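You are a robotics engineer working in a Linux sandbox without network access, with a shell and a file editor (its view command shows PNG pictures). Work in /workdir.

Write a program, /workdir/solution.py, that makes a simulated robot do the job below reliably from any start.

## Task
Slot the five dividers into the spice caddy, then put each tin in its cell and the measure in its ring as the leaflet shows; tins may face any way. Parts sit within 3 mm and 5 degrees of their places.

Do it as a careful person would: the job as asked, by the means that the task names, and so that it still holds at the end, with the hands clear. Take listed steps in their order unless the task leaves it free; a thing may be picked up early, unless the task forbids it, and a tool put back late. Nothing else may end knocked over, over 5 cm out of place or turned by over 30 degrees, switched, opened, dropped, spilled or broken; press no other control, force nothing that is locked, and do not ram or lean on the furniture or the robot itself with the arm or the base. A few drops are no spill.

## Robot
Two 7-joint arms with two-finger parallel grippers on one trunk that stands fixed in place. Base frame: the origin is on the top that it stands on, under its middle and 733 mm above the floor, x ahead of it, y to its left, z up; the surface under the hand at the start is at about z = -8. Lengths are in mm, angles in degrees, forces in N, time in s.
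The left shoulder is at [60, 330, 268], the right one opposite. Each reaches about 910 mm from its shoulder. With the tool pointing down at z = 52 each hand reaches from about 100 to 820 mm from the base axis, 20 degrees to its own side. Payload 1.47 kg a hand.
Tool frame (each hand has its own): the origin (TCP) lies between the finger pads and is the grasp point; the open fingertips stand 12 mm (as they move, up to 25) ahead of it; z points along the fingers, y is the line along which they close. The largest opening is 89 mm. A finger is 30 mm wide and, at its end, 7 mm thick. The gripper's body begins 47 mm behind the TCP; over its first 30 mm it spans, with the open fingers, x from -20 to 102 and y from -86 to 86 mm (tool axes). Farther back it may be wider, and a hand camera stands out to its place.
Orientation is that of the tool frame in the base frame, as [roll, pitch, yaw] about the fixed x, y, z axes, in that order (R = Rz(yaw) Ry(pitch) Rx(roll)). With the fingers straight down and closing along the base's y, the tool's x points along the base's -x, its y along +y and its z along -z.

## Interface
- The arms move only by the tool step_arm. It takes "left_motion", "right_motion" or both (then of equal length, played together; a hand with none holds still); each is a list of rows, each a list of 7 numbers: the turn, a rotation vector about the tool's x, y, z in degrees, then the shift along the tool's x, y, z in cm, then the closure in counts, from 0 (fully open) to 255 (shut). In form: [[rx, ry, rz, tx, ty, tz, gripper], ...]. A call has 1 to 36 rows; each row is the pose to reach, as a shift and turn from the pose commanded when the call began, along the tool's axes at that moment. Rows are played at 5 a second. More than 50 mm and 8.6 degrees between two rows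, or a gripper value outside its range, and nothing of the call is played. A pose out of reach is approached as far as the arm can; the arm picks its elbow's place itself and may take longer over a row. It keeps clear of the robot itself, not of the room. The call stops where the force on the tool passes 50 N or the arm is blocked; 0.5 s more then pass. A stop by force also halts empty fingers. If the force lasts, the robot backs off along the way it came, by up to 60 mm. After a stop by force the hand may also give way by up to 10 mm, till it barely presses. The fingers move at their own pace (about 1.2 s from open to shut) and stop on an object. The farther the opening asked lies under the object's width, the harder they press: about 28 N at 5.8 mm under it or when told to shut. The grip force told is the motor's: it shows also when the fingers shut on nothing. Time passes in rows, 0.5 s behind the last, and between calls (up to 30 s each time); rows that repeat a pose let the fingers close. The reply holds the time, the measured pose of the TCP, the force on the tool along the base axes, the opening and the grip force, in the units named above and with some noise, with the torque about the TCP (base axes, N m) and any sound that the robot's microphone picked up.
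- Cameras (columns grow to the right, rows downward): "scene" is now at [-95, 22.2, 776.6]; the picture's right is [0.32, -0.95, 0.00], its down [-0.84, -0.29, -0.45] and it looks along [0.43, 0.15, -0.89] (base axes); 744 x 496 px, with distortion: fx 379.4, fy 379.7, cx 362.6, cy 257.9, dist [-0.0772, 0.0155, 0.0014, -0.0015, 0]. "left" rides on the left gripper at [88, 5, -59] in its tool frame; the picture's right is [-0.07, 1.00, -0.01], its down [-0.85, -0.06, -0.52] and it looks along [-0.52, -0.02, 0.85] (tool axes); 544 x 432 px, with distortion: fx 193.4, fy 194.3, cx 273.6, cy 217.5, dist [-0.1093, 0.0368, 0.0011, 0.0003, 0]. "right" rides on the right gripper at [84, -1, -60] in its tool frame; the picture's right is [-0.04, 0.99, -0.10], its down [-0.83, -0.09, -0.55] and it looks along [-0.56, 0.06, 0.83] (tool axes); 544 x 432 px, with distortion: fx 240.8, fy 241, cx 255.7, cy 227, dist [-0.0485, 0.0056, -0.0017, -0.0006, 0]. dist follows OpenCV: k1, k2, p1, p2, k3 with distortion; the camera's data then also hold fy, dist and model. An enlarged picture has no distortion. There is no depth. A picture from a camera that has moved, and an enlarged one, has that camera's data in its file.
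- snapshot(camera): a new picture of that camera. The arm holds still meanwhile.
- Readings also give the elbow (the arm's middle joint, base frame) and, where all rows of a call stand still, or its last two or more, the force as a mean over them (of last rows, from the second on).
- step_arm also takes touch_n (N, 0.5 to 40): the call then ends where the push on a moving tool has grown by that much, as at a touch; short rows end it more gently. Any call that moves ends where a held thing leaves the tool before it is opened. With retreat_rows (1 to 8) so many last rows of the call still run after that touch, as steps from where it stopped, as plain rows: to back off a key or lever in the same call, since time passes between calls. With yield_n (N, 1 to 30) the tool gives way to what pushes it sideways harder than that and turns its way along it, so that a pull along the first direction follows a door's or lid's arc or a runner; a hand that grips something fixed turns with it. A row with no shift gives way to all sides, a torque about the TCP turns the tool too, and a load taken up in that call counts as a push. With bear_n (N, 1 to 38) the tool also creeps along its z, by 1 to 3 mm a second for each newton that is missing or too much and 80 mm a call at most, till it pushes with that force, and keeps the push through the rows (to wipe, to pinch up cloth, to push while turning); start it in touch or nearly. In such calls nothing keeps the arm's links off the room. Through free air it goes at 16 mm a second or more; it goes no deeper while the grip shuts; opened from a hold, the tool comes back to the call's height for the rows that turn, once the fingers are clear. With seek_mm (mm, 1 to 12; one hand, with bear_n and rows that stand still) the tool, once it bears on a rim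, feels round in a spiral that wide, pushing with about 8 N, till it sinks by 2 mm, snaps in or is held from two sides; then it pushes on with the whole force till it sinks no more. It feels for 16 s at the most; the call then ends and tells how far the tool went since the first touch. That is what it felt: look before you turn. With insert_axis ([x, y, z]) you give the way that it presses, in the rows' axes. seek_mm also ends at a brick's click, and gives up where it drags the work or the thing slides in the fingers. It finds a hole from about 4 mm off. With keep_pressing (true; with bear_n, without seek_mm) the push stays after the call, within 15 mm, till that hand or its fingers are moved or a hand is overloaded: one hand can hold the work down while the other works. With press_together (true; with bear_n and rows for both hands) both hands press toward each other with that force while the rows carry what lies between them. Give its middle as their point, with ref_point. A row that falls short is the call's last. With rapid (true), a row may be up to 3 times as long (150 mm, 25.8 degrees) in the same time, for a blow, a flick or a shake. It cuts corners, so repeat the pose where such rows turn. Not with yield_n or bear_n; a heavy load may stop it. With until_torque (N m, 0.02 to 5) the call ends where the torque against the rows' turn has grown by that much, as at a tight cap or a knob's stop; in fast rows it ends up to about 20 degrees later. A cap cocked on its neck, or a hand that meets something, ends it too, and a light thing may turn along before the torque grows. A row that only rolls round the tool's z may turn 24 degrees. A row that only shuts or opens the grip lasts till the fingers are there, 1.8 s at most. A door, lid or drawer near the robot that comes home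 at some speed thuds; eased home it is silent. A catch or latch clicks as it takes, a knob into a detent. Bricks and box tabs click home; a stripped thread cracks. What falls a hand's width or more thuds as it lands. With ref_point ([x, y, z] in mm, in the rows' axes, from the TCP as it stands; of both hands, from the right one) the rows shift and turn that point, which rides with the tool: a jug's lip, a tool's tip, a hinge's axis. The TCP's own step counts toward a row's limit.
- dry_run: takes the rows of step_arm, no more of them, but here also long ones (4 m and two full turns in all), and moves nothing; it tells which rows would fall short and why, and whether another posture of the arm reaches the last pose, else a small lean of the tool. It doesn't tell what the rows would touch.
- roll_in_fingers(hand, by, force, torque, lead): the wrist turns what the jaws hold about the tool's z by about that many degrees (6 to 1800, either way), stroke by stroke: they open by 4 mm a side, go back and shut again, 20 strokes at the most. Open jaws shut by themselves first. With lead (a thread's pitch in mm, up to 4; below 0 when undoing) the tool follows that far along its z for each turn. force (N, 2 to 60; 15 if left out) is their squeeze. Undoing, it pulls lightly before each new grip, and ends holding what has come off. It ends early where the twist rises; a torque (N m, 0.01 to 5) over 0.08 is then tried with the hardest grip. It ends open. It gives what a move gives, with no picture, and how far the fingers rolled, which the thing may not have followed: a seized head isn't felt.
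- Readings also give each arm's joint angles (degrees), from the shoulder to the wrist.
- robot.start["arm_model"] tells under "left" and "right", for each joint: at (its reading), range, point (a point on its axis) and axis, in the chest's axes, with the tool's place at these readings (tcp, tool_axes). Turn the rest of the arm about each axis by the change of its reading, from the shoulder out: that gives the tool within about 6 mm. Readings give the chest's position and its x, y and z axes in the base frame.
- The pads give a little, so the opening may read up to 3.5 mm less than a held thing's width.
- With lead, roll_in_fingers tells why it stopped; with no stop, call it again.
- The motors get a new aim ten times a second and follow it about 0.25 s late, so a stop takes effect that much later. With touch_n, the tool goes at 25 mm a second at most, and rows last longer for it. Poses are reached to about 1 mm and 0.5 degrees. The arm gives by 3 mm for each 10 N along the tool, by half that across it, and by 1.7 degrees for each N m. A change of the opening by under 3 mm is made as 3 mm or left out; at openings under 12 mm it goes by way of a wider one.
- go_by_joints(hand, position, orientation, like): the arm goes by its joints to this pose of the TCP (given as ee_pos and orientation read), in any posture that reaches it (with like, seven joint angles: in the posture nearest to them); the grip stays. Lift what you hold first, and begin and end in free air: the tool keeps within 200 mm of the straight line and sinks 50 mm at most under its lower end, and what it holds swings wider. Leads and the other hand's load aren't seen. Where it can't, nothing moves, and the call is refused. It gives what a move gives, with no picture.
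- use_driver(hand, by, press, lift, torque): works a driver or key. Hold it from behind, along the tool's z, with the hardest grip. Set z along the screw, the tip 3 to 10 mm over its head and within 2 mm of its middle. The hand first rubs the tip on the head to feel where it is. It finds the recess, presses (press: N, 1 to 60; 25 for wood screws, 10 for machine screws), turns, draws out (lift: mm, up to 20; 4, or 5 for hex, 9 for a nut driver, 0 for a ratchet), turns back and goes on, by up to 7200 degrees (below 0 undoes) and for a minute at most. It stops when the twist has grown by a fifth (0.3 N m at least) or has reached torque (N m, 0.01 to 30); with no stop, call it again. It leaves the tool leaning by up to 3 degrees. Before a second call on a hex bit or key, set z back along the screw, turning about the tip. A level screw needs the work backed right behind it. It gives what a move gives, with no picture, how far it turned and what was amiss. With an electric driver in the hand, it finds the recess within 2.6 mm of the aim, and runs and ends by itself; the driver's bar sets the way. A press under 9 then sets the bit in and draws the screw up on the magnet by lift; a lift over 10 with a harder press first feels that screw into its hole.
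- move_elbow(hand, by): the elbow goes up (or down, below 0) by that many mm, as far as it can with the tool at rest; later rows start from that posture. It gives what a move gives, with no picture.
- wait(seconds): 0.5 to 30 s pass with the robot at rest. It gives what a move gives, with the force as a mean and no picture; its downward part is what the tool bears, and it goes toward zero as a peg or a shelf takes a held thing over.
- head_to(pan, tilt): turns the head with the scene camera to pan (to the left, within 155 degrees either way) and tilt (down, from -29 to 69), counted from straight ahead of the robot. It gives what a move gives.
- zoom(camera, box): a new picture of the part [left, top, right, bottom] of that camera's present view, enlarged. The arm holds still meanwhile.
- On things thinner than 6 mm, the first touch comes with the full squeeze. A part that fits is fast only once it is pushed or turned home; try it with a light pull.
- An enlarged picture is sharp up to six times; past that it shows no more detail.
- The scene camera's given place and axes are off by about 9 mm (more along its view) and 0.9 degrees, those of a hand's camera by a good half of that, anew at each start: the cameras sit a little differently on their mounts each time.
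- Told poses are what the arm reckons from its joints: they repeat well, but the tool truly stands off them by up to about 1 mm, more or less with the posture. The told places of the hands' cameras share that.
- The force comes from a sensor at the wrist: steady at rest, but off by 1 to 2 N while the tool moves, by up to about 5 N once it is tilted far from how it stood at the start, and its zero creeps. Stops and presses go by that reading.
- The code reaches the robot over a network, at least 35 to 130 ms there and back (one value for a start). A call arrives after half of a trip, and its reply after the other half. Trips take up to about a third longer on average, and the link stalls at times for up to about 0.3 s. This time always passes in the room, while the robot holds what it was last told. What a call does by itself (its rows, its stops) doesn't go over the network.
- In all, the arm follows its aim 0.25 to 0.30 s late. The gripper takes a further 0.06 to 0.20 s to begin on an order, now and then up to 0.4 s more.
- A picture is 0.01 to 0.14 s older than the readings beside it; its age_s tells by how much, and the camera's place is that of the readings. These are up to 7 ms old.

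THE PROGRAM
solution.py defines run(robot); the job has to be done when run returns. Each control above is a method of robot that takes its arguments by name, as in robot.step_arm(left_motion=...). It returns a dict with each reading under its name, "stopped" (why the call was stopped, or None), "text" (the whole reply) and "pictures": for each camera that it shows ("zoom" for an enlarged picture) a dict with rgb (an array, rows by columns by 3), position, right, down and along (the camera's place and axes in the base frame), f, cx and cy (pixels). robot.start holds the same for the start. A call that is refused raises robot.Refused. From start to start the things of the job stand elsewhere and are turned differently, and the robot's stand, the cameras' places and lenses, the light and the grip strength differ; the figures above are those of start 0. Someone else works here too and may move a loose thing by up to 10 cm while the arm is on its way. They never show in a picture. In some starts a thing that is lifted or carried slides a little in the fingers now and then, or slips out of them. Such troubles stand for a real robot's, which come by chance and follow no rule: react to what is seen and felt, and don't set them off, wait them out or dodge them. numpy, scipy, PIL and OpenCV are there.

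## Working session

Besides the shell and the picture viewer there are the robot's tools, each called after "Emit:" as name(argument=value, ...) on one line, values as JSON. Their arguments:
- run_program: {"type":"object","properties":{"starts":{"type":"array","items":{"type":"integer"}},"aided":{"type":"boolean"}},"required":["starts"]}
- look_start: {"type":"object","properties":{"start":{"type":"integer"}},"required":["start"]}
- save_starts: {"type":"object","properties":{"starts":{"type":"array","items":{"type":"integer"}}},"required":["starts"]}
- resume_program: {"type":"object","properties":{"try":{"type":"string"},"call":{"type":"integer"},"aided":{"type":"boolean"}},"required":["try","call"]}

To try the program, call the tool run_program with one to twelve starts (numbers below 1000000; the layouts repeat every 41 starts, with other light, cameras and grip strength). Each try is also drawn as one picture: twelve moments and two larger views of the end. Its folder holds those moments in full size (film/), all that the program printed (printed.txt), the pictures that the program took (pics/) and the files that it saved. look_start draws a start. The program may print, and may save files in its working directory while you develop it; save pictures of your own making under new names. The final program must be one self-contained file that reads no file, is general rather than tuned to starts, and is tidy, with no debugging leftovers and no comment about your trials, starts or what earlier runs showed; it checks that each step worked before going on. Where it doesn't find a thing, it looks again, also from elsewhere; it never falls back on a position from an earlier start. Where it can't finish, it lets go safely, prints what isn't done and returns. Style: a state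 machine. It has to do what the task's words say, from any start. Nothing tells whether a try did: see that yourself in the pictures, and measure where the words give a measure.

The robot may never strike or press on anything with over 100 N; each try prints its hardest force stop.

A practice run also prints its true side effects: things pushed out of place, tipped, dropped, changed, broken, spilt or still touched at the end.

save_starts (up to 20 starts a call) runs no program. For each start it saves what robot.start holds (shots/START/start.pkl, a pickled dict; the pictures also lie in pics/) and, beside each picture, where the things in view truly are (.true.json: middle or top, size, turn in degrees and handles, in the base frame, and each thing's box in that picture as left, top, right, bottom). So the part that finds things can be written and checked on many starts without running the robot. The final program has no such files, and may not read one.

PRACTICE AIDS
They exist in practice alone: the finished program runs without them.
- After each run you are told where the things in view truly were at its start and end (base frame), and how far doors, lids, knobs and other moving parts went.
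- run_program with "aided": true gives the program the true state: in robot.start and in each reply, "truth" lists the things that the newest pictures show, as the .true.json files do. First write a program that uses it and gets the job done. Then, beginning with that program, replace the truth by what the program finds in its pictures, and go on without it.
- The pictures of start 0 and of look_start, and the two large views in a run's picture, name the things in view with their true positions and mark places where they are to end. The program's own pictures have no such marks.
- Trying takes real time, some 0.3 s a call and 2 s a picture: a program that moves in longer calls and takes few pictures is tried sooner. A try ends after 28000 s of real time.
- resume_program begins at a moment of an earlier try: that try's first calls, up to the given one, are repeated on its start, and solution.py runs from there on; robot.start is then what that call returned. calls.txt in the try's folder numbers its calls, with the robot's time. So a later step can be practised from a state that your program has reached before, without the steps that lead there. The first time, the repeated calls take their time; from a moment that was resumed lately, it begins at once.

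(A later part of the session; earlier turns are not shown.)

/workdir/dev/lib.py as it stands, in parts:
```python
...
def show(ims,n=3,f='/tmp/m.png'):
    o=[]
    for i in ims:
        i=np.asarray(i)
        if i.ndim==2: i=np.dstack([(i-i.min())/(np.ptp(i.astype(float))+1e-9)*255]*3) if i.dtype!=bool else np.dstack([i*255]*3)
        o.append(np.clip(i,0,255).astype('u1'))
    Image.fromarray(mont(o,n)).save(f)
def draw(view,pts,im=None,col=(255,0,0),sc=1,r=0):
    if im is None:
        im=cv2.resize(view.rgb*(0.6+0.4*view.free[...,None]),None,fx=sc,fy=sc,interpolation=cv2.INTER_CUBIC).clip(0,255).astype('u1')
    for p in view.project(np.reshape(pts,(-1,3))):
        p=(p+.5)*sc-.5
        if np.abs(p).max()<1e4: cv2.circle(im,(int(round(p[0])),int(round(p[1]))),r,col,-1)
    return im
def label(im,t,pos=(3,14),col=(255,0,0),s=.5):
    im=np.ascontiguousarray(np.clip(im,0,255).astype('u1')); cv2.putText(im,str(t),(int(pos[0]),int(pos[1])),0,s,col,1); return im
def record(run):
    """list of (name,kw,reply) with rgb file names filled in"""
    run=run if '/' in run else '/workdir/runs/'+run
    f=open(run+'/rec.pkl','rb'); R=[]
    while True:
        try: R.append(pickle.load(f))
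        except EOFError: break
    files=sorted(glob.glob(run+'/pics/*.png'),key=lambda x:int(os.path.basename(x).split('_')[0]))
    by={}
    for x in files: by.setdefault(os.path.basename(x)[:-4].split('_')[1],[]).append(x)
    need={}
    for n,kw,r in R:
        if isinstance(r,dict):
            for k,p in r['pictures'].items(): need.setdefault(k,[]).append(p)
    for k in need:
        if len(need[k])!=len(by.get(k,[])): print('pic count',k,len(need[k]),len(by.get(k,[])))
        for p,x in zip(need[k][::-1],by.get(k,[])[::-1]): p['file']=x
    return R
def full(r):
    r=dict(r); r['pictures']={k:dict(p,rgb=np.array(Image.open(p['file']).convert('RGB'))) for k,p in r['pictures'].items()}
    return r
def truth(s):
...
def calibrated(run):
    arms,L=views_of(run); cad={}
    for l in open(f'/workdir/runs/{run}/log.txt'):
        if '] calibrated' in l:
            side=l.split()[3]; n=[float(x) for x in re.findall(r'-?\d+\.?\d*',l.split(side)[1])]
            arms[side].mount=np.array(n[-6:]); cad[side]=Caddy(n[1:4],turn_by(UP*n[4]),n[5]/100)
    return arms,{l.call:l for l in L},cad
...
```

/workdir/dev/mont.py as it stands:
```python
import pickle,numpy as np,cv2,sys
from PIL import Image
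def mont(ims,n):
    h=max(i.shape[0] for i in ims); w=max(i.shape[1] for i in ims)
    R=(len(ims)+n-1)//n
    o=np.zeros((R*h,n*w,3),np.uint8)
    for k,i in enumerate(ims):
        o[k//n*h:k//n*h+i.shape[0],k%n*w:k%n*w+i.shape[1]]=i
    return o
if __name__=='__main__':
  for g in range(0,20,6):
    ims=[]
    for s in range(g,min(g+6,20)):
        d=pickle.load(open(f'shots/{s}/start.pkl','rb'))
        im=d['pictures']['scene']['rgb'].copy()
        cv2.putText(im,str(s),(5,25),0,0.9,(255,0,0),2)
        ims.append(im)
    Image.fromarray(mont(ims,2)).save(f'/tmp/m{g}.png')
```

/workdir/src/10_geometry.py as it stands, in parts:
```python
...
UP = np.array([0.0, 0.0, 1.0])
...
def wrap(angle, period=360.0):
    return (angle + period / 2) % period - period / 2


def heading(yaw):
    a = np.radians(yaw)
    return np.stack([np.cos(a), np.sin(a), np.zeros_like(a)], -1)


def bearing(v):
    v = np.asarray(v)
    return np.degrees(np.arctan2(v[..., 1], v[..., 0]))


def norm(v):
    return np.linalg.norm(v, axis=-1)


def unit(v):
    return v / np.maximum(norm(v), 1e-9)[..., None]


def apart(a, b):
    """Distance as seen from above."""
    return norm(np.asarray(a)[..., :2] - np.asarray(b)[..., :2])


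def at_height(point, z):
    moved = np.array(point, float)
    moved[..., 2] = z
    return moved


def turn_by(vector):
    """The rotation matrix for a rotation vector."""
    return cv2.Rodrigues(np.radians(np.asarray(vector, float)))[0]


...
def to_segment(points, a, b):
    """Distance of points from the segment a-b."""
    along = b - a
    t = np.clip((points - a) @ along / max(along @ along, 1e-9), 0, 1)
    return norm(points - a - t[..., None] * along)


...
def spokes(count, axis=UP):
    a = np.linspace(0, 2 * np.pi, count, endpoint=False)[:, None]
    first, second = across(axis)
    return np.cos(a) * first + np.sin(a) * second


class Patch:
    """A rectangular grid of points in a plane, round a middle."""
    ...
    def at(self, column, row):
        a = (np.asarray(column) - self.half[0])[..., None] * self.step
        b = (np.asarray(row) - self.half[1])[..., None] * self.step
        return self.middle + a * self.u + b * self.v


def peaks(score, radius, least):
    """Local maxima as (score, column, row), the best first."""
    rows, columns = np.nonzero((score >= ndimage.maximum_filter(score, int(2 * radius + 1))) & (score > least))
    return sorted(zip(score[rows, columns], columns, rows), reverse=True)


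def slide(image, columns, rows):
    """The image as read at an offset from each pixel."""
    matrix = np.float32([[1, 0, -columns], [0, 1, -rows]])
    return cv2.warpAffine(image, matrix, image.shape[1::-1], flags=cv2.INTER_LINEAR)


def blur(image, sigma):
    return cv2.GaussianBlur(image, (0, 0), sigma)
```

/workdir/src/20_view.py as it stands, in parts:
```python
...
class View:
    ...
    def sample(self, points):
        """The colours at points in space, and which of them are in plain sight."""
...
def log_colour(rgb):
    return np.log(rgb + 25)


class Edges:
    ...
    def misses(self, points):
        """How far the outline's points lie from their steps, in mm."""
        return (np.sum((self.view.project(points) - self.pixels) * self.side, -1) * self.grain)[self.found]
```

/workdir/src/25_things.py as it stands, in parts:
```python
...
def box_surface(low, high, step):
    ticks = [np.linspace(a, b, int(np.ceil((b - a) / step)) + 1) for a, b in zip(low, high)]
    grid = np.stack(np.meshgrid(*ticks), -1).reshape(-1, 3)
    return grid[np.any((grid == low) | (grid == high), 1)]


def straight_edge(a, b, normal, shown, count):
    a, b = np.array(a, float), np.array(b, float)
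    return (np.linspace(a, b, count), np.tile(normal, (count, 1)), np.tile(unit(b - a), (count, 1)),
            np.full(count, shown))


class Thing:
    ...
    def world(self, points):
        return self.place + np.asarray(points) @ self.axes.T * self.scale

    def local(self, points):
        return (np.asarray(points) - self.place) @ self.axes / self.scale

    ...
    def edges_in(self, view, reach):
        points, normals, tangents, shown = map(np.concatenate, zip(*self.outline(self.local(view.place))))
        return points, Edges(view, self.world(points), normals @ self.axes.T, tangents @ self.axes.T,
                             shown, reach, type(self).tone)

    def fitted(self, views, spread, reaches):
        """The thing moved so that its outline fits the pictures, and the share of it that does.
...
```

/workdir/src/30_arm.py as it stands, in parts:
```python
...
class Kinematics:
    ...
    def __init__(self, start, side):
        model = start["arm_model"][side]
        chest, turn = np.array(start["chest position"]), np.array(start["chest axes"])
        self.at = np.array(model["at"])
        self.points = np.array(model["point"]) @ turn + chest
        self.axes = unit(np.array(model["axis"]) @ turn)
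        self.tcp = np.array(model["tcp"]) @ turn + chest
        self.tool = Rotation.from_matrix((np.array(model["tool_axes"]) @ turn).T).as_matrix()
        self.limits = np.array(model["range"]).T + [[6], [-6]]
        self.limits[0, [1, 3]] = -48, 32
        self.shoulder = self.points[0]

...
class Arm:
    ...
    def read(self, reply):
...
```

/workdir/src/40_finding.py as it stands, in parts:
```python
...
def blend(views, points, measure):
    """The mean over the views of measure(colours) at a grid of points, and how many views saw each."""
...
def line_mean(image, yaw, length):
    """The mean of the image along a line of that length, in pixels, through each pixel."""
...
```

View /tmp/m.png

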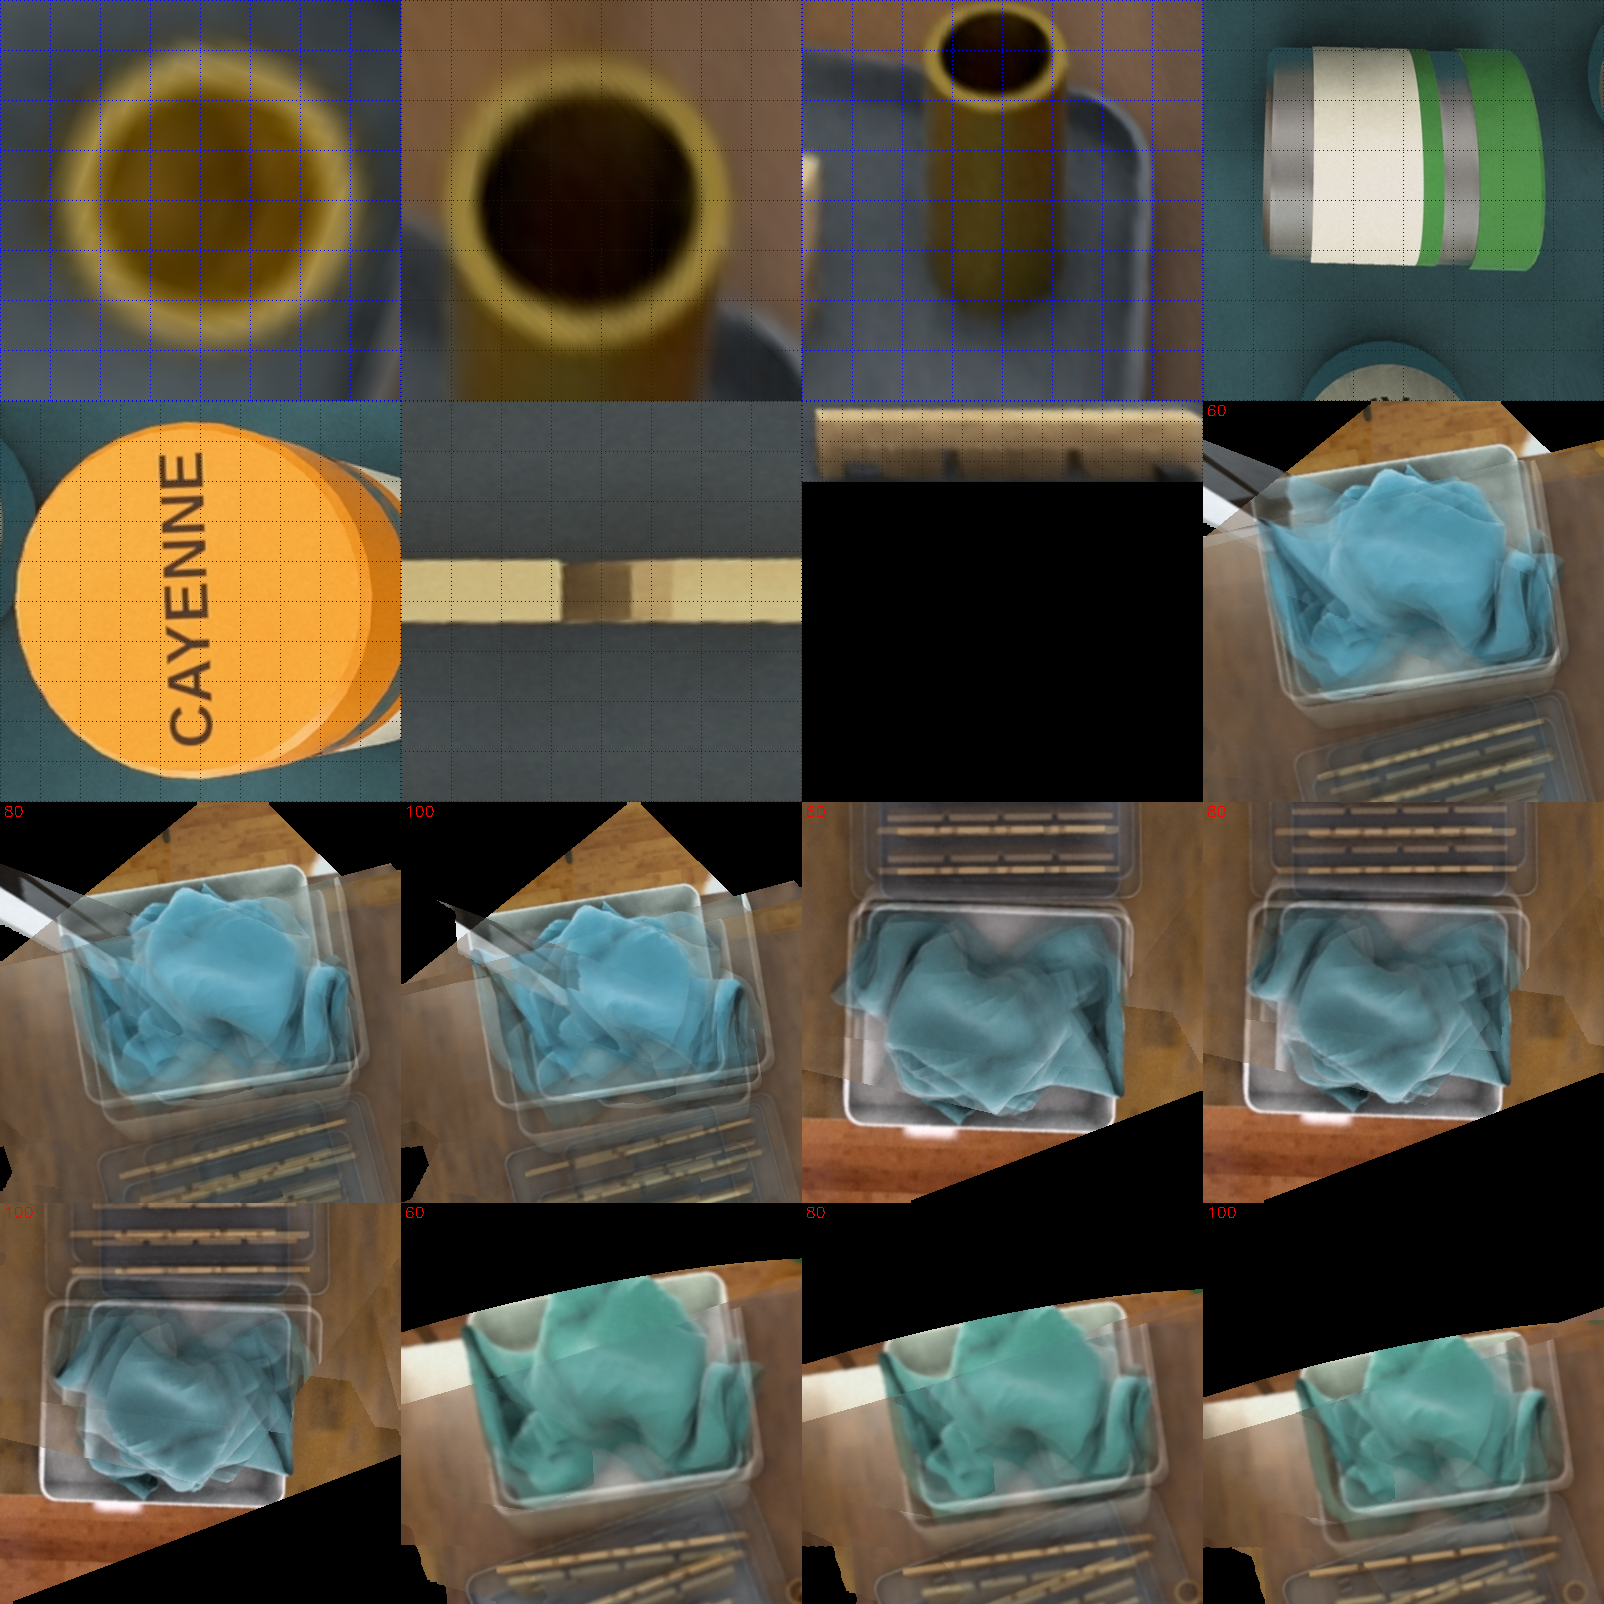

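```bash
cd /workdir && cat >> src/25_things.py <<'E'
class Part(Thing):
    """A thing that goes into the caddy. Its origin is the middle of its top."""
    HEIGHT = 0.0
    name, seat, seated = "", None, False

    @property
    def middle(self):
        return self.world(-UP * self.HEIGHT / 2)

    @property
    def lean(self):
        return np.degrees(np.arccos(np.clip(self.axes[2, 2], -1, 1)))


class Divider(Part):
    """Its length lies along x."""
    tone = warm_lightness
    HEIGHT, WIDTH, HALF, NOTCHES = 28.0, 6.0, 0.0, ()

    def outline(self, eye):
        x, y, z = self.HALF, self.WIDTH / 2, self.HEIGHT
        for s, t in itertools.product((1, -1), repeat=2):
            level = z * (t - 1) / 2
            top, face, end = t * (eye[2] - level) > 0, s * eye[1] > y, t * eye[0] > x
            yield straight_edge((5 - x, s * y, level), (x - 5, s * y, level), (0, s, t), top != face, 30)
            yield straight_edge((t * x, s * y, -6), (t * x, s * y, 6 - z), (t, s, 0),
                                face != end and abs(eye[1]) > 0.3 * abs(eye[2]), 4)
            yield straight_edge((s * x, -0.5, level), (s * x, 0.5, level), (s, 0, t), top != (s * eye[0] > x), 4)

    def surface(self):
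        corner = np.array([self.HALF, self.WIDTH / 2, 0])
        return self.world(box_surface(-corner - self.HEIGHT * UP, corner, 6))


class LongDivider(Divider):
    name, HALF, NOTCHES, NOTCH_LEVEL = "long divider", 124.5, (-60, 0, 60), -6.0


class ShortDivider(Divider):
    name, HALF, NOTCHES, NOTCH_LEVEL = "short divider", 94.5, (-30, 30), -22.0


class Cylinder(Part):
    WIDTH = 0.0

    @staticmethod
    def circle(eye, radius, z, shown, sense=1):
        """shown(facing) picks the points by how squarely the wall below them faces the eye."""
        normals = spokes(36)
        points = radius * normals + z * UP
        facing = np.sum(unit(eye - points) * normals, 1)
        return points, sense * normals, np.cross(UP, normals), shown(facing)

    @staticmethod
    def flanks(eye, radius, top, bottom):
        off = norm(eye[:2])
        for s in (1, -1):
            normal = heading(bearing(eye) + s * np.degrees(np.arccos(min(radius / off, 1))))
            yield straight_edge(radius * normal + top * UP, radius * normal + bottom * UP, normal,
                                off > radius + 0.2 * abs(eye[2]), 6)

    def surface(self):
        rings = [self.WIDTH / 2 * spokes(32) - depth * UP for depth in np.linspace(0, self.HEIGHT, 9)]
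        return self.world(np.concatenate(rings + [self.WIDTH / 4 * spokes(8)]))


class Tin(Cylinder):
    name, HEIGHT, WIDTH = "tin", 56.0, 44.5
    colour = None

    def outline(self, eye):
        yield self.circle(eye, self.WIDTH / 2, -1, lambda facing: facing * np.sign(eye[2]) < 0.02)
        yield self.circle(eye, self.WIDTH / 2, -13, lambda facing: facing > 0)
        yield self.circle(eye, self.WIDTH / 2 - 0.3, -46.5, lambda facing: facing > 0.12)
        yield from self.flanks(eye, self.WIDTH / 2 - 0.3, -24, -43)

    def lid_colour(self, view):
        """The lid's colour in a picture, or None if it isn't in sight."""
        eye = self.local(view.place)
        points = np.r_[12 * spokes(24), 17 * spokes(24)]
        if unit(eye)[2] < 0.5:
            points, _, _, shown = self.circle(eye, self.WIDTH / 2, -7, lambda facing: facing > 0.4)
            points = points[shown]
        if len(points):
            colours, seen = view.sample(self.world(points))
            if seen.mean() > 0.7:
                return np.median(colours[seen], 0)
        return None


class Measure(Cylinder):
    name, HEIGHT, WIDTH, BORE = "measure", 41.0, 28.0, 22.0

    def outline(self, eye):
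        yield self.circle(eye, self.WIDTH / 2, 0, lambda facing: (facing > 0) | (eye[2] > 0))
        yield self.circle(eye, self.BORE / 2, 0, lambda facing: np.full(36, unit(eye)[2] > 0.4), -1)
        yield self.circle(eye, self.WIDTH / 2, -self.HEIGHT, lambda facing: facing > 0.3)
        yield from self.flanks(eye, self.WIDTH / 2, -8, 5 - self.HEIGHT)


E
cat >> src/40_finding.py <<'E'
def edge_directions(colours):
    """The directions of colour steps, with their angles doubled so that opposite ones add up."""
    tones = blur(log_colour(colours), 0.7)
    steps = np.gradient(tones, axis=1) + 1j * np.gradient(tones, axis=0)
    field = np.sum(steps * steps, -1) / (np.sum(np.abs(steps) ** 2, -1) + 0.004)
    return np.dstack([field.real, field.imag])


def circle_places(views, middle, half, radius, rises, least):
    """The middles of level circles at the given heights over the middle, the clearest first."""
    step = radius / 11
    rows, columns = np.mgrid[-13:14, -13:14]
    band = np.maximum(1 - np.abs(np.hypot(rows, columns) - 11), 0)
    kernel = band / band.sum() * np.exp(2j * np.arctan2(rows, columns))
    found = []
    for rise in rises:
        patch = Patch(middle + rise * UP, half, step)
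        field = blend(views, patch.points, edge_directions)[0]
        score = cv2.filter2D(field[..., 0], -1, kernel.real) + cv2.filter2D(field[..., 1], -1, kernel.imag)
        found += [(value, patch.at(column, row)) for value, column, row in peaks(score, 8, least)]
    return sorted(found, key=lambda item: -item[0])


def divider_guesses(views, middle, half, scale):
    """Dividers on the wooden ridges at the middle's height, the clearest first."""
    patch = Patch(middle, half, 2)
    wood = blend(views, patch.points, woodiness)[0]
    yaws, kinds = np.arange(0.0, 180.0, 1.5), (LongDivider, ShortDivider)
    best, choice = np.zeros(wood.shape, np.float32), np.zeros((*wood.shape, 2), int)
    for i, yaw in enumerate(yaws):
        beside = np.maximum(*(slide(wood, *(s * 5.5 * heading(yaw + 90)[:2])) for s in (1, -1)))
        ridge = np.clip(5 * (wood - beside) / (wood + beside + 0.6), -0.2, 1) + np.minimum(wood, 2) / 5 - 0.6
        for j, kind in enumerate(kinds):
            score = line_mean(ridge, yaw, kind.HALF * scale) * kind.HALF / 100
            choice[score > best] = i, j
            best = np.maximum(best, score)
    return [(v,kinds[choice[row, column, 1]](patch.at(column, row), turn_by(UP * yaws[choice[row, column, 0]]), scale))
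            for v, column, row in peaks(best, 5, 0.15)]


E
cat > /tmp/a.py <<'E'
exec(open('/workdir/dev/lib.py').read())
ims=[]
for st,tc,dc in((10,(42,44,46),(58,60,62)),(13,(60,62),(44,46,48)),(28,(46,48,50),(62,64,66))):
    arms,L,cad=calibrated(f'009_start{st}'); T=truth(st); s=cad['left'].scale
    V=[L[k]() for k in tc]; t=cad[V[0].side].place[2]-38*s; t0=time.time()
    mid=at_height(np.mean([x['centre'] for x in T if 'tin' in x['name']],0),t)
    C=circle_places(V,mid,320,22.25*s,(56*s+3,56*s+13),.2); print(time.time()-t0); F=[]; im=None
    for v,p in C[:50]:
        if any(apart(p,f.place)<40 for f in F): continue
        f,q=Tin(p,np.eye(3),s).fitted(V,[5,5,6,8,8],(4,3,2))
        tr=min(T,key=lambda x:apart(x['centre'],f.middle))
        print(st,round(v,2),round(q,2),f.middle-tr['centre'],round(f.lean),tr['tilt'],tr['name'])
        if q>.5: F.append(f); im=draw(V[0],f.world(np.concatenate([o[0][o[3]] for o in f.outline(f.local(V[0].place))])),im,sc=1.5)
    ims.append(im); print(time.time()-t0)
    V=[L[k]() for k in dc]; t=cad[V[0].side].place[2]-38*s; t0=time.time()
    mid=at_height(np.mean([x['centre'] for x in T if 'divider' in x['name']],0),t); F=[]; im=None
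    for v,g in divider_guesses(V,mid+UP*(28*s+4),300,s)[:40]:
        if any(to_segment(g.place,*f.world([[-f.HALF,0,0],[f.HALF,0,0]]))<12 for f in F) or np.all(np.abs(cad['left'].local(g.place)[:2])<[140,110]): continue
        f,q=g.fitted(V,[8,4,4,0,0,3],(5,3,2)); tr=min(T,key=lambda x:apart(x['centre'],f.middle))
        print(st,round(v,2),round(q,2),f.middle-tr['centre'],round(wrap(f.yaw-tr['yaw'],180),1),f.name,tr['name'])
        if q>.6: F.append(f); im=draw(V[0],f.world(np.concatenate([o[0][o[3]] for o in f.outline(f.local(V[0].place))])),im,sc=1.5)
    print(time.time()-t0)
    for v,p in circle_places(V,mid,320,14*s,(41*s+2,),.2)[:5]:
        f,q=Measure(p,np.eye(3),s).fitted(V,[5,5,6,8,8],(3,2,1.5)); print('measure',round(v,2),round(q,2),f.place,f.place[2]-t,f.lean)
    ims.append(im)
show(ims[::2]+ims[1::2],3)
E
python3 /tmp/a.py
```

```text
0.11467576026916504
10 0.95 0.8 [-0.37  2.05  1.09] 1 0 poppy tin
10 0.93 0.7 [-1.16  0.89  1.23] 1 0 fennel tin
10 0.92 0.73 [-0.23  1.46  1.1 ] 1 0 caraway tin
10 0.9 0.77 [ 71.78 -10.23   0.43] 1 0 cinnamon tin
10 0.89 0.65 [-0.58  0.5   1.68] 1 0 cayenne tin
10 0.89 0.76 [126.79 -27.83  -3.69] 1 0 juniper tin
10 0.88 0.74 [-0.3   2.35  2.93] 2 0 garlic tin
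10 0.88 0.64 [-1.31  0.01  0.62] 1 0 paprika tin
10 0.85 0.7 [-2.22 -0.01  0.27] 0 0 juniper tin
10 0.79 0.66 [-1.05  1.93  0.97] 1 0 cinnamon tin
10 0.64 0.65 [-0.51  1.48  1.71] 1 0 nigella tin
10 0.36 0.33 [ 9.49 -5.39  4.34] 5 89 oregano tin
10 0.35 0.0 [ 223.86 -205.23   10.43] 0 0 juniper tin
10 0.31 0.35 [ -15.38 -119.68   -5.57] 5 0 juniper tin
10 0.28 0.26 [ -13.93 -114.18    8.31] 4 0 juniper tin
10 0.27 0.14 [-31.89 -73.98  13.47] 3 0 juniper tin
10 0.26 0.17 [ -58.99 -103.74   -0.54] 2 0 cinnamon tin
10 0.26 0.31 [-106.62  -81.47    6.77] 8 0 cinnamon tin
10 0.25 0.24 [ 7.89 -6.4  14.12] 4 89 oregano tin
10 0.24 0.17 [-95.16 -41.2    7.4 ] 3 0 cinnamon tin
10 0.24 0.1 [ -71.53 -188.58   13.22] 16 0 cinnamon tin
10 0.23 0.27 [-83.68 -43.19  -6.72] 13 0 cinnamon tin
10 0.23 0.24 [ -81.37 -122.99   -2.2 ] 13 0 cinnamon tin
10 0.23 0.27 [-64.1  -83.12  15.  ] 7 0 cinnamon tin
10 0.23 0.14 [-144.77   39.33    2.91] 6 0 cinnamon tin
10 0.23 0.12 [ -70.59 -189.85    3.33] 9 0 cinnamon tin
10 0.22 0.15 [ -53.04 -119.33    7.59] 5 0 cinnamon tin
10 0.22 0.27 [-88.12 -98.63   0.79] 5 0 cinnamon tin
10 0.22 0.16 [ -57.2  -155.64   14.34] 15 0 cinnamon tin
10 0.22 0.0 [128.4  271.91   0.43] 0 0 cayenne tin
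10 0.22 0.3 [-64.07 -67.54  11.27] 2 0 cinnamon tin
10 0.22 0.24 [ -65.78 -163.77   -1.64] 5 0 cinnamon tin
10 0.21 0.07 [-127.89   -8.26    2.9 ] 5 0 cinnamon tin
10 0.21 0.16 [84.2  76.33 11.8 ] 10 0 bamboo spice caddy
10 0.21 0.0 [102.08 277.56   0.43] 0 0 cayenne tin
10 0.21 0.24 [-84.64 -81.92  -4.35] 3 0 cinnamon tin
10 0.2 0.19 [-55.   -82.67  -0.31] 7 0 cinnamon tin
1.8557496070861816
10 0.93 0.75 [ 1.12 -1.77 -2.46] 0.2 long divider long caddy divider
10 0.92 0.65 [ 0.55 -1.49 -1.36] 0.1 long divider long caddy divider
10 0.72 0.67 [-0.54 -0.89 -1.67] 0.1 short divider short caddy divider
10 0.72 0.63 [-0.69 -1.3  -1.83] 0.1 short divider short caddy divider
10 0.71 0.79 [-0.73 -0.7  -2.46] 0.1 short divider short caddy divider
0.9683194160461426
measure 0.86 0.48 [ 629.94 -299.43 -141.2 ] 41.29219801556107 1.305282861372935
measure 0.36 0.23 [ 587.05 -560.87 -142.82] 39.67169383346965 7.647062670134031
measure 0.33 0.21 [ 340.22 -521.07 -142.8 ] 39.69421684166383 2.698043531961283
measure 0.29 0.24 [ 356.27 -590.73 -145.91] 36.58672903351592 2.861626762816764
measure 0.27 0.23 [ 348.04 -610.53 -141.81] 40.687247783607745 2.98321600794144
0.062306880950927734
13 0.96 0.75 [ 0.6  -0.55 -0.41] 0 0 garlic tin
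13 0.93 0.79 [ 0.91 -0.4  -0.63] 0 0 poppy tin
13 0.92 0.83 [-67.77   1.11  -0.01] 1 0 oregano tin
13 0.91 0.74 [ 55.76 -33.47   0.18] 1 0 nigella tin
13 0.91 0.71 [ 0.32  0.14 -0.97] 0 0 fennel tin
13 0.9 0.72 [ 0.58 -0.35 -0.13] 1 0 cayenne tin
13 0.88 0.75 [ 0.89 -0.97 -0.05] 1 0 cinnamon tin
13 0.87 0.85 [-0.46 -0.14  0.97] 1 0 oregano tin
13 0.83 0.78 [0.25 0.02 0.47] 0 0 caraway tin
13 0.82 0.74 [ 0.66  0.4  -0.15] 1 0 paprika tin
13 0.54 0.75 [-0.06  0.11 -0.37] 2 0 juniper tin
13 0.48 0.7 [ 0.87 -0.59 -0.51] 1 0 nigella tin
13 0.43 0.21 [ 41.82 -10.56  -0.03] 1 0 juniper tin
13 0.43 0.19 [ 49.87 -12.75  10.57] 2 0 juniper tin
13 0.39 0.0 [-73.41  42.71  12.35] 0 0 juniper tin
13 0.36 0.0 [-71.45  60.37  12.35] 0 0 juniper tin
13 0.34 0.32 [84.26 92.23 12.96] 5 0 cinnamon tin
13 0.33 0.0 [-65.57 -10.26   2.35] 0 0 juniper tin
13 0.33 0.31 [-53.35 199.63  11.86] 6 0 juniper tin
13 0.32 0.34 [-16.31 -40.12   9.24] 4 0 juniper tin
13 0.32 0.21 [ 60.16 126.14   9.76] 3 0 cinnamon tin
13 0.32 0.27 [ 72.51 110.99  -3.09] 4 0 cinnamon tin
13 0.31 0.25 [91.11 93.9  -9.54] 2 0 cinnamon tin
13 0.3 0.0 [-228.41 -168.45   -9.65] 0 0 caraway tin
13 0.3 0.42 [-26.38 -39.38   1.68] 11 0 juniper tin
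13 0.3 0.25 [ 72.74 132.86  -6.53] 3 0 cinnamon tin
13 0.29 0.16 [123.13  24.73  -1.69] 1 0 cinnamon tin
13 0.29 0.25 [-59.15 -37.48   1.83] 7 0 juniper tin
13 0.28 0.25 [61.24 89.49  8.6 ] 3 0 cinnamon tin
13 0.28 0.28 [-61.16  -9.91  11.36] 6 0 juniper tin
13 0.28 0.28 [ 92.21 214.67  -3.32] 2 0 cinnamon tin
13 0.27 0.19 [122.32  24.27   4.63] 8 0 cinnamon tin
13 0.26 0.15 [-185.51 -154.95   -7.03] 1 0 caraway tin
13 0.26 0.23 [ 60.69 108.77   9.65] 6 0 cinnamon tin
13 0.26 0.18 [-177.8  -144.52    1.85] 3 0 caraway tin
13 0.26 0.15 [ 61.16 -75.19  13.46] 13 0 juniper tin
1.1940109729766846
13 0.96 0.75 [-1.47 -1.6   2.  ] 0.3 long divider long caddy divider
13 0.94 0.72 [-0.72 -0.32  0.72] 0.4 long divider long caddy divider
13 0.75 0.71 [-0.58 -1.29  2.61] 0.4 short divider short caddy divider
13 0.75 0.67 [-0.93 -1.04  2.9 ] 0.4 short divider short caddy divider
13 0.75 0.79 [-0.42 -0.19  3.2 ] -0.5 short divider short caddy divider
13 0.53 0.23 [ 6.8  37.77  5.77] -1.2 long divider long caddy divider
0.9836478233337402
measure 0.87 0.69 [174.06 440.05  37.21] 42.762078307905796 2.849741933265659
measure 0.36 0.21 [416.16 609.03  37.65] 43.19862517534115 2.486800693050455
measure 0.34 0.15 [358.81 787.67  32.81] 38.35986443019172 2.355647390962087
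measure 0.34 0.31 [168.68 600.99  39.49] 45.03813053984129 13.22363814832209
measure 0.32 0.2 [382.33 210.66  38.3 ] 43.84570913012446 4.503771800107949
0.07195186614990234
28 0.95 0.85 [  64.01 -101.94    0.65] 0 0 garlic tin
28 0.94 0.61 [0.04 0.18 0.16] 1 0 poppy tin
28 0.93 0.79 [ 59.87 -17.02   0.48] 0 0 cinnamon tin
28 0.93 0.8 [-0.35  0.26  0.74] 1 0 garlic tin
28 0.92 0.72 [0.69 1.72 0.98] 0 0 fennel tin
28 0.89 0.61 [0.22 0.3  1.02] 0 0 caraway tin
28 0.87 0.62 [-0.83 -0.06  0.26] 2 0 oregano tin
28 0.86 0.59 [-0.15  0.94  1.12] 0 0 juniper tin
28 0.85 0.44 [-3.27  0.99 -0.29] 4 14 cayenne tin
28 0.83 0.64 [-0.09  0.93  0.48] 0 0 paprika tin
28 0.77 0.42 [-4.    1.32 -0.18] 2 14 cayenne tin
28 0.72 0.72 [0.3  0.22 0.03] 1 0 cinnamon tin
28 0.62 0.63 [-0.    1.69  0.5 ] 0 0 nigella tin
28 0.5 0.3 [-112.51 -123.89    4.14] 8 0 cinnamon tin
28 0.48 0.34 [-112.16  -86.99   -0.28] 8 0 cinnamon tin
28 0.39 0.24 [-98.04 -80.85   7.4 ] 1 0 cinnamon tin
28 0.38 0.0 [159.01 117.56  13.11] 0 0 nigella tin
28 0.37 0.18 [-97.6   14.91  21.06] 1 0 bamboo spice caddy
28 0.35 0.23 [-103.52 -118.71    9.54] 3 0 cinnamon tin
28 0.35 0.28 [-113.66 -103.19    1.07] 6 0 cinnamon tin
28 0.34 0.21 [-168.15   56.51   24.25] 9 0 bamboo spice caddy
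28 0.32 0.21 [-185.8    42.82   11.41] 6 0 bamboo spice caddy
28 0.29 0.25 [-144.66 -114.33    9.56] 13 0 cinnamon tin
28 0.29 0.14 [154.45  76.9   13.92] 7 0 nigella tin
28 0.28 0.16 [159.29  25.44   3.02] 2 0 nigella tin
28 0.28 0.24 [-80.67 -39.8    4.87] 6 0 cinnamon tin
28 0.27 0.22 [-30.69  31.28   7.74] 3 0 oregano tin
28 0.27 0.28 [-32.31  31.36   6.49] 3 0 oregano tin
28 0.26 0.15 [-100.92   -2.42   10.75] 10 0 cinnamon tin
28 0.26 0.2 [-127.1    80.37   25.6 ] 3 0 bamboo spice caddy
28 0.26 0.27 [-171.03   31.91   20.52] 3 0 bamboo spice caddy
28 0.25 0.37 [-185.77   21.13   11.29] 5 0 bamboo spice caddy
28 0.25 0.28 [-94.41 -41.06  -2.72] 10 0 cinnamon tin
28 0.25 0.15 [-105.23    0.99   11.04] 8 0 bamboo spice caddy
28 0.25 0.12 [-144.63   70.17   13.38] 8 0 bamboo spice caddy
28 0.24 0.26 [-10.37  42.62  -2.44] 2 0 cinnamon tin
28 0.24 0.1 [-111.99   -2.97    7.69] 2 0 cinnamon tin
28 0.23 0.16 [148.59  47.76  16.78] 5 0 nigella tin
28 0.23 0.17 [147.35  27.45  16.07] 2 0 nigella tin
1.8429648876190186
28 0.96 0.43 [-0.98 -0.33  1.34] 0.4 long divider long caddy divider
28 0.96 0.43 [-0.87 -2.51 -0.99] 0.2 long divider long caddy divider
28 0.75 0.56 [-3.37 -1.26  4.69] 0.3 short divider short caddy divider
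28 0.75 0.67 [ 0.04 -1.11  2.51] 0.5 short divider short caddy divider
28 0.75 0.49 [0.16 0.07 3.39] 0.4 short divider short caddy divider
0.9594933986663818
measure 0.74 0.51 [ 691.6  -373.87 -134.44] 41.22833311418316 2.0684439096962834
measure 0.36 0.22 [ 672.64  -82.22 -132.53] 43.1404480069952 5.948425437532812
measure 0.35 0.19 [ 394.45 -540.43 -132.64] 43.0290903740528 8.349565585118077
measure 0.33 0.24 [ 378.17 -476.87 -127.56] 48.110654914752814 0.670069732795193
measure 0.33 0.19 [ 380.84 -562.15 -132.67] 42.9970439856522 8.77426994829415
```

```bash
cd /workdir && cat > /tmp/a.py <<'E'
exec(open('/workdir/dev/lib.py').read())
ims=[]
for st in(10,28):
  arms,L,cad=calibrated(f'009_start{st}')
  for side,lo,hi in(('right',18,27+2*(st==28)),('left',28+2*(st==28),38+4*(st==28))):
    V=[l() for k,l in L.items() if lo<=k<=hi]; c=cad[side]
    for v in V:
        f,q=c.fitted([v],[3,3,3,0,0,2],(2.5,1.5)); print(st,side,v.call,v.pose,f.place-c.place,round(f.yaw-c.yaw,2),round(q,2))
        if st==10:
            p,e=c.edges_in(v,1.5); im=draw(v,c.world(p[e.in_sight]),r=1); m=e.misses(c.world(p)); ims.append(label(draw(v,c.world(p[e.found][abs(m)<.7]),im,(0,255,0),r=1),v.call))
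R=record('009_start10')
for n,kw,r in R[18:27]: print(n,kw.get('position') and np.array(kw['position']),r.get('right_ee_pos'),r.get('right_orientation'),[p.get('age_s') for p in r['pictures'].values()],r.get('t'))
show([cv2.resize(i,None,fx=.75,fy=.75) for i in ims],5)
E
python3 /tmp/a.py
```

```text
10 right 19 [584.  -54.6 -11.1 -32.5  -0.   -0.3] [ 0.47 -0.01  0.15] 0.07 0.79
10 right 21 [533.8 -78.7  88.4  28.   35.2  -0.2] [-0.13  0.05  0.05] -0.16 0.69
10 right 23 [573.8 -57.4 -29.3  27.9   4.8   0.1] [-0.01 -0.16  0.15] 0.09 0.85
10 right 25 [ 578.7 -109.2  -21.3   87.5   34.9    0.2] [0.2  0.98 0.07] 0.02 0.74
10 right 27 [588.3 -61.7  -8.8 142.8   4.9  -0.1] [-0.01  0.01 -0.1 ] 0.01 0.94
10 left 30 [584.9 -58.2 -19.6 -96.5  -0.1  -0.1] [ 0.15 -0.07 -0.1 ] -0.05 0.87
10 left 32 [541.6 -20.9  81.7 -36.5  34.9   0. ] [-0.1   0.08 -0.08] -0.09 0.88
10 left 34 [578.1 -48.  -36.8 -36.4   5.1   0.2] [-0.36 -0.06 -0.27] -0.06 0.95
10 left 36 [531.9 -72.  -27.8  23.4  34.9   0.3] [0.4  0.69 0.18] 0.06 0.89
10 left 38 [574.5 -61.4 -16.7  78.6   5.   -0.1] [-0.05 -0.05  0.5 ] 0.17 0.87
28 right 19 [561.2  87.1 114.7 -78.3  24.8   0. ] [ 0.06 -0.15  0.11] -0.02 0.67
28 right 21 [566.5  50.9  -1.7 -23.2  -0.    0.1] [ 0.02  0.15 -0.23] 0.02 0.69
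28 right 23 [516.8  17.3  97.2  36.8  35.   -0.1] [-0.42 -0.35 -0.19] -0.01 0.61
28 right 25 [552.6  44.8 -20.2  36.7   5.   -0.2] [0.04 0.02 0.06] 0.02 0.76
28 right 27 [564.2 -10.1 -13.4  96.6  35.   -0.1] [-0.03  0.09  0.01] -0.03 0.53
28 right 29 [568.2  35.9  -0.3 152.    5.   -0.1] [ 0.35 -0.03 -0.09] -0.04 0.64
28 left 32 [ 648.1   35.9  111.5 -144.7   25.2    0.2] [-0.08 -0.08  0.12] -0.0 0.74
28 left 34 [565.9  38.8  -7.8 -89.4   0.   -0. ] [ 0.06 -0.1   0.09] 0.0 0.85
28 left 36 [523.6  67.2  95.  -29.4  35.1   0.1] [-0.02  0.1  -0.13] 0.01 0.67
28 left 38 [562.8  44.7 -25.2 -29.6   5.1  -0.1] [-0.22  0.08 -0.07] 0.01 0.82
28 left 40 [524.7  18.  -15.6  30.3  35.1   0.2] [ 0.17 -0.01 -0.07] -0.03 0.7
28 left 42 [567.7  40.3  -5.5  85.7   5.3   0. ] [ 0.11 -0.02 -0.23] 0.01 0.82
go_by_joints [583.69 -54.26 -11.19] [584.0, -54.6, -11.1] [179.7, 0.0, -32.5] [] 31.5
zoom None None None [0.126] None
go_by_joints [534.21 -78.85  88.43] [533.8, -78.7, 88.4] [179.8, -35.2, 28.0] [] 33.6
zoom None None None [0.128] None
go_by_joints [573.9  -57.98 -28.75] [573.8, -57.4, -29.3] [-179.9, -4.8, 27.9] [] 35.3
zoom None None None [0.139] None
go_by_joints [ 578.79 -108.75  -21.57] [578.7, -109.2, -21.3] [-179.8, -34.9, 87.5] [] 38.8
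zoom None None None [0.125] None
go_by_joints [588.5  -61.72  -8.75] [588.3, -61.7, -8.8] [179.9, -4.9, 142.8] [] 40.8
```

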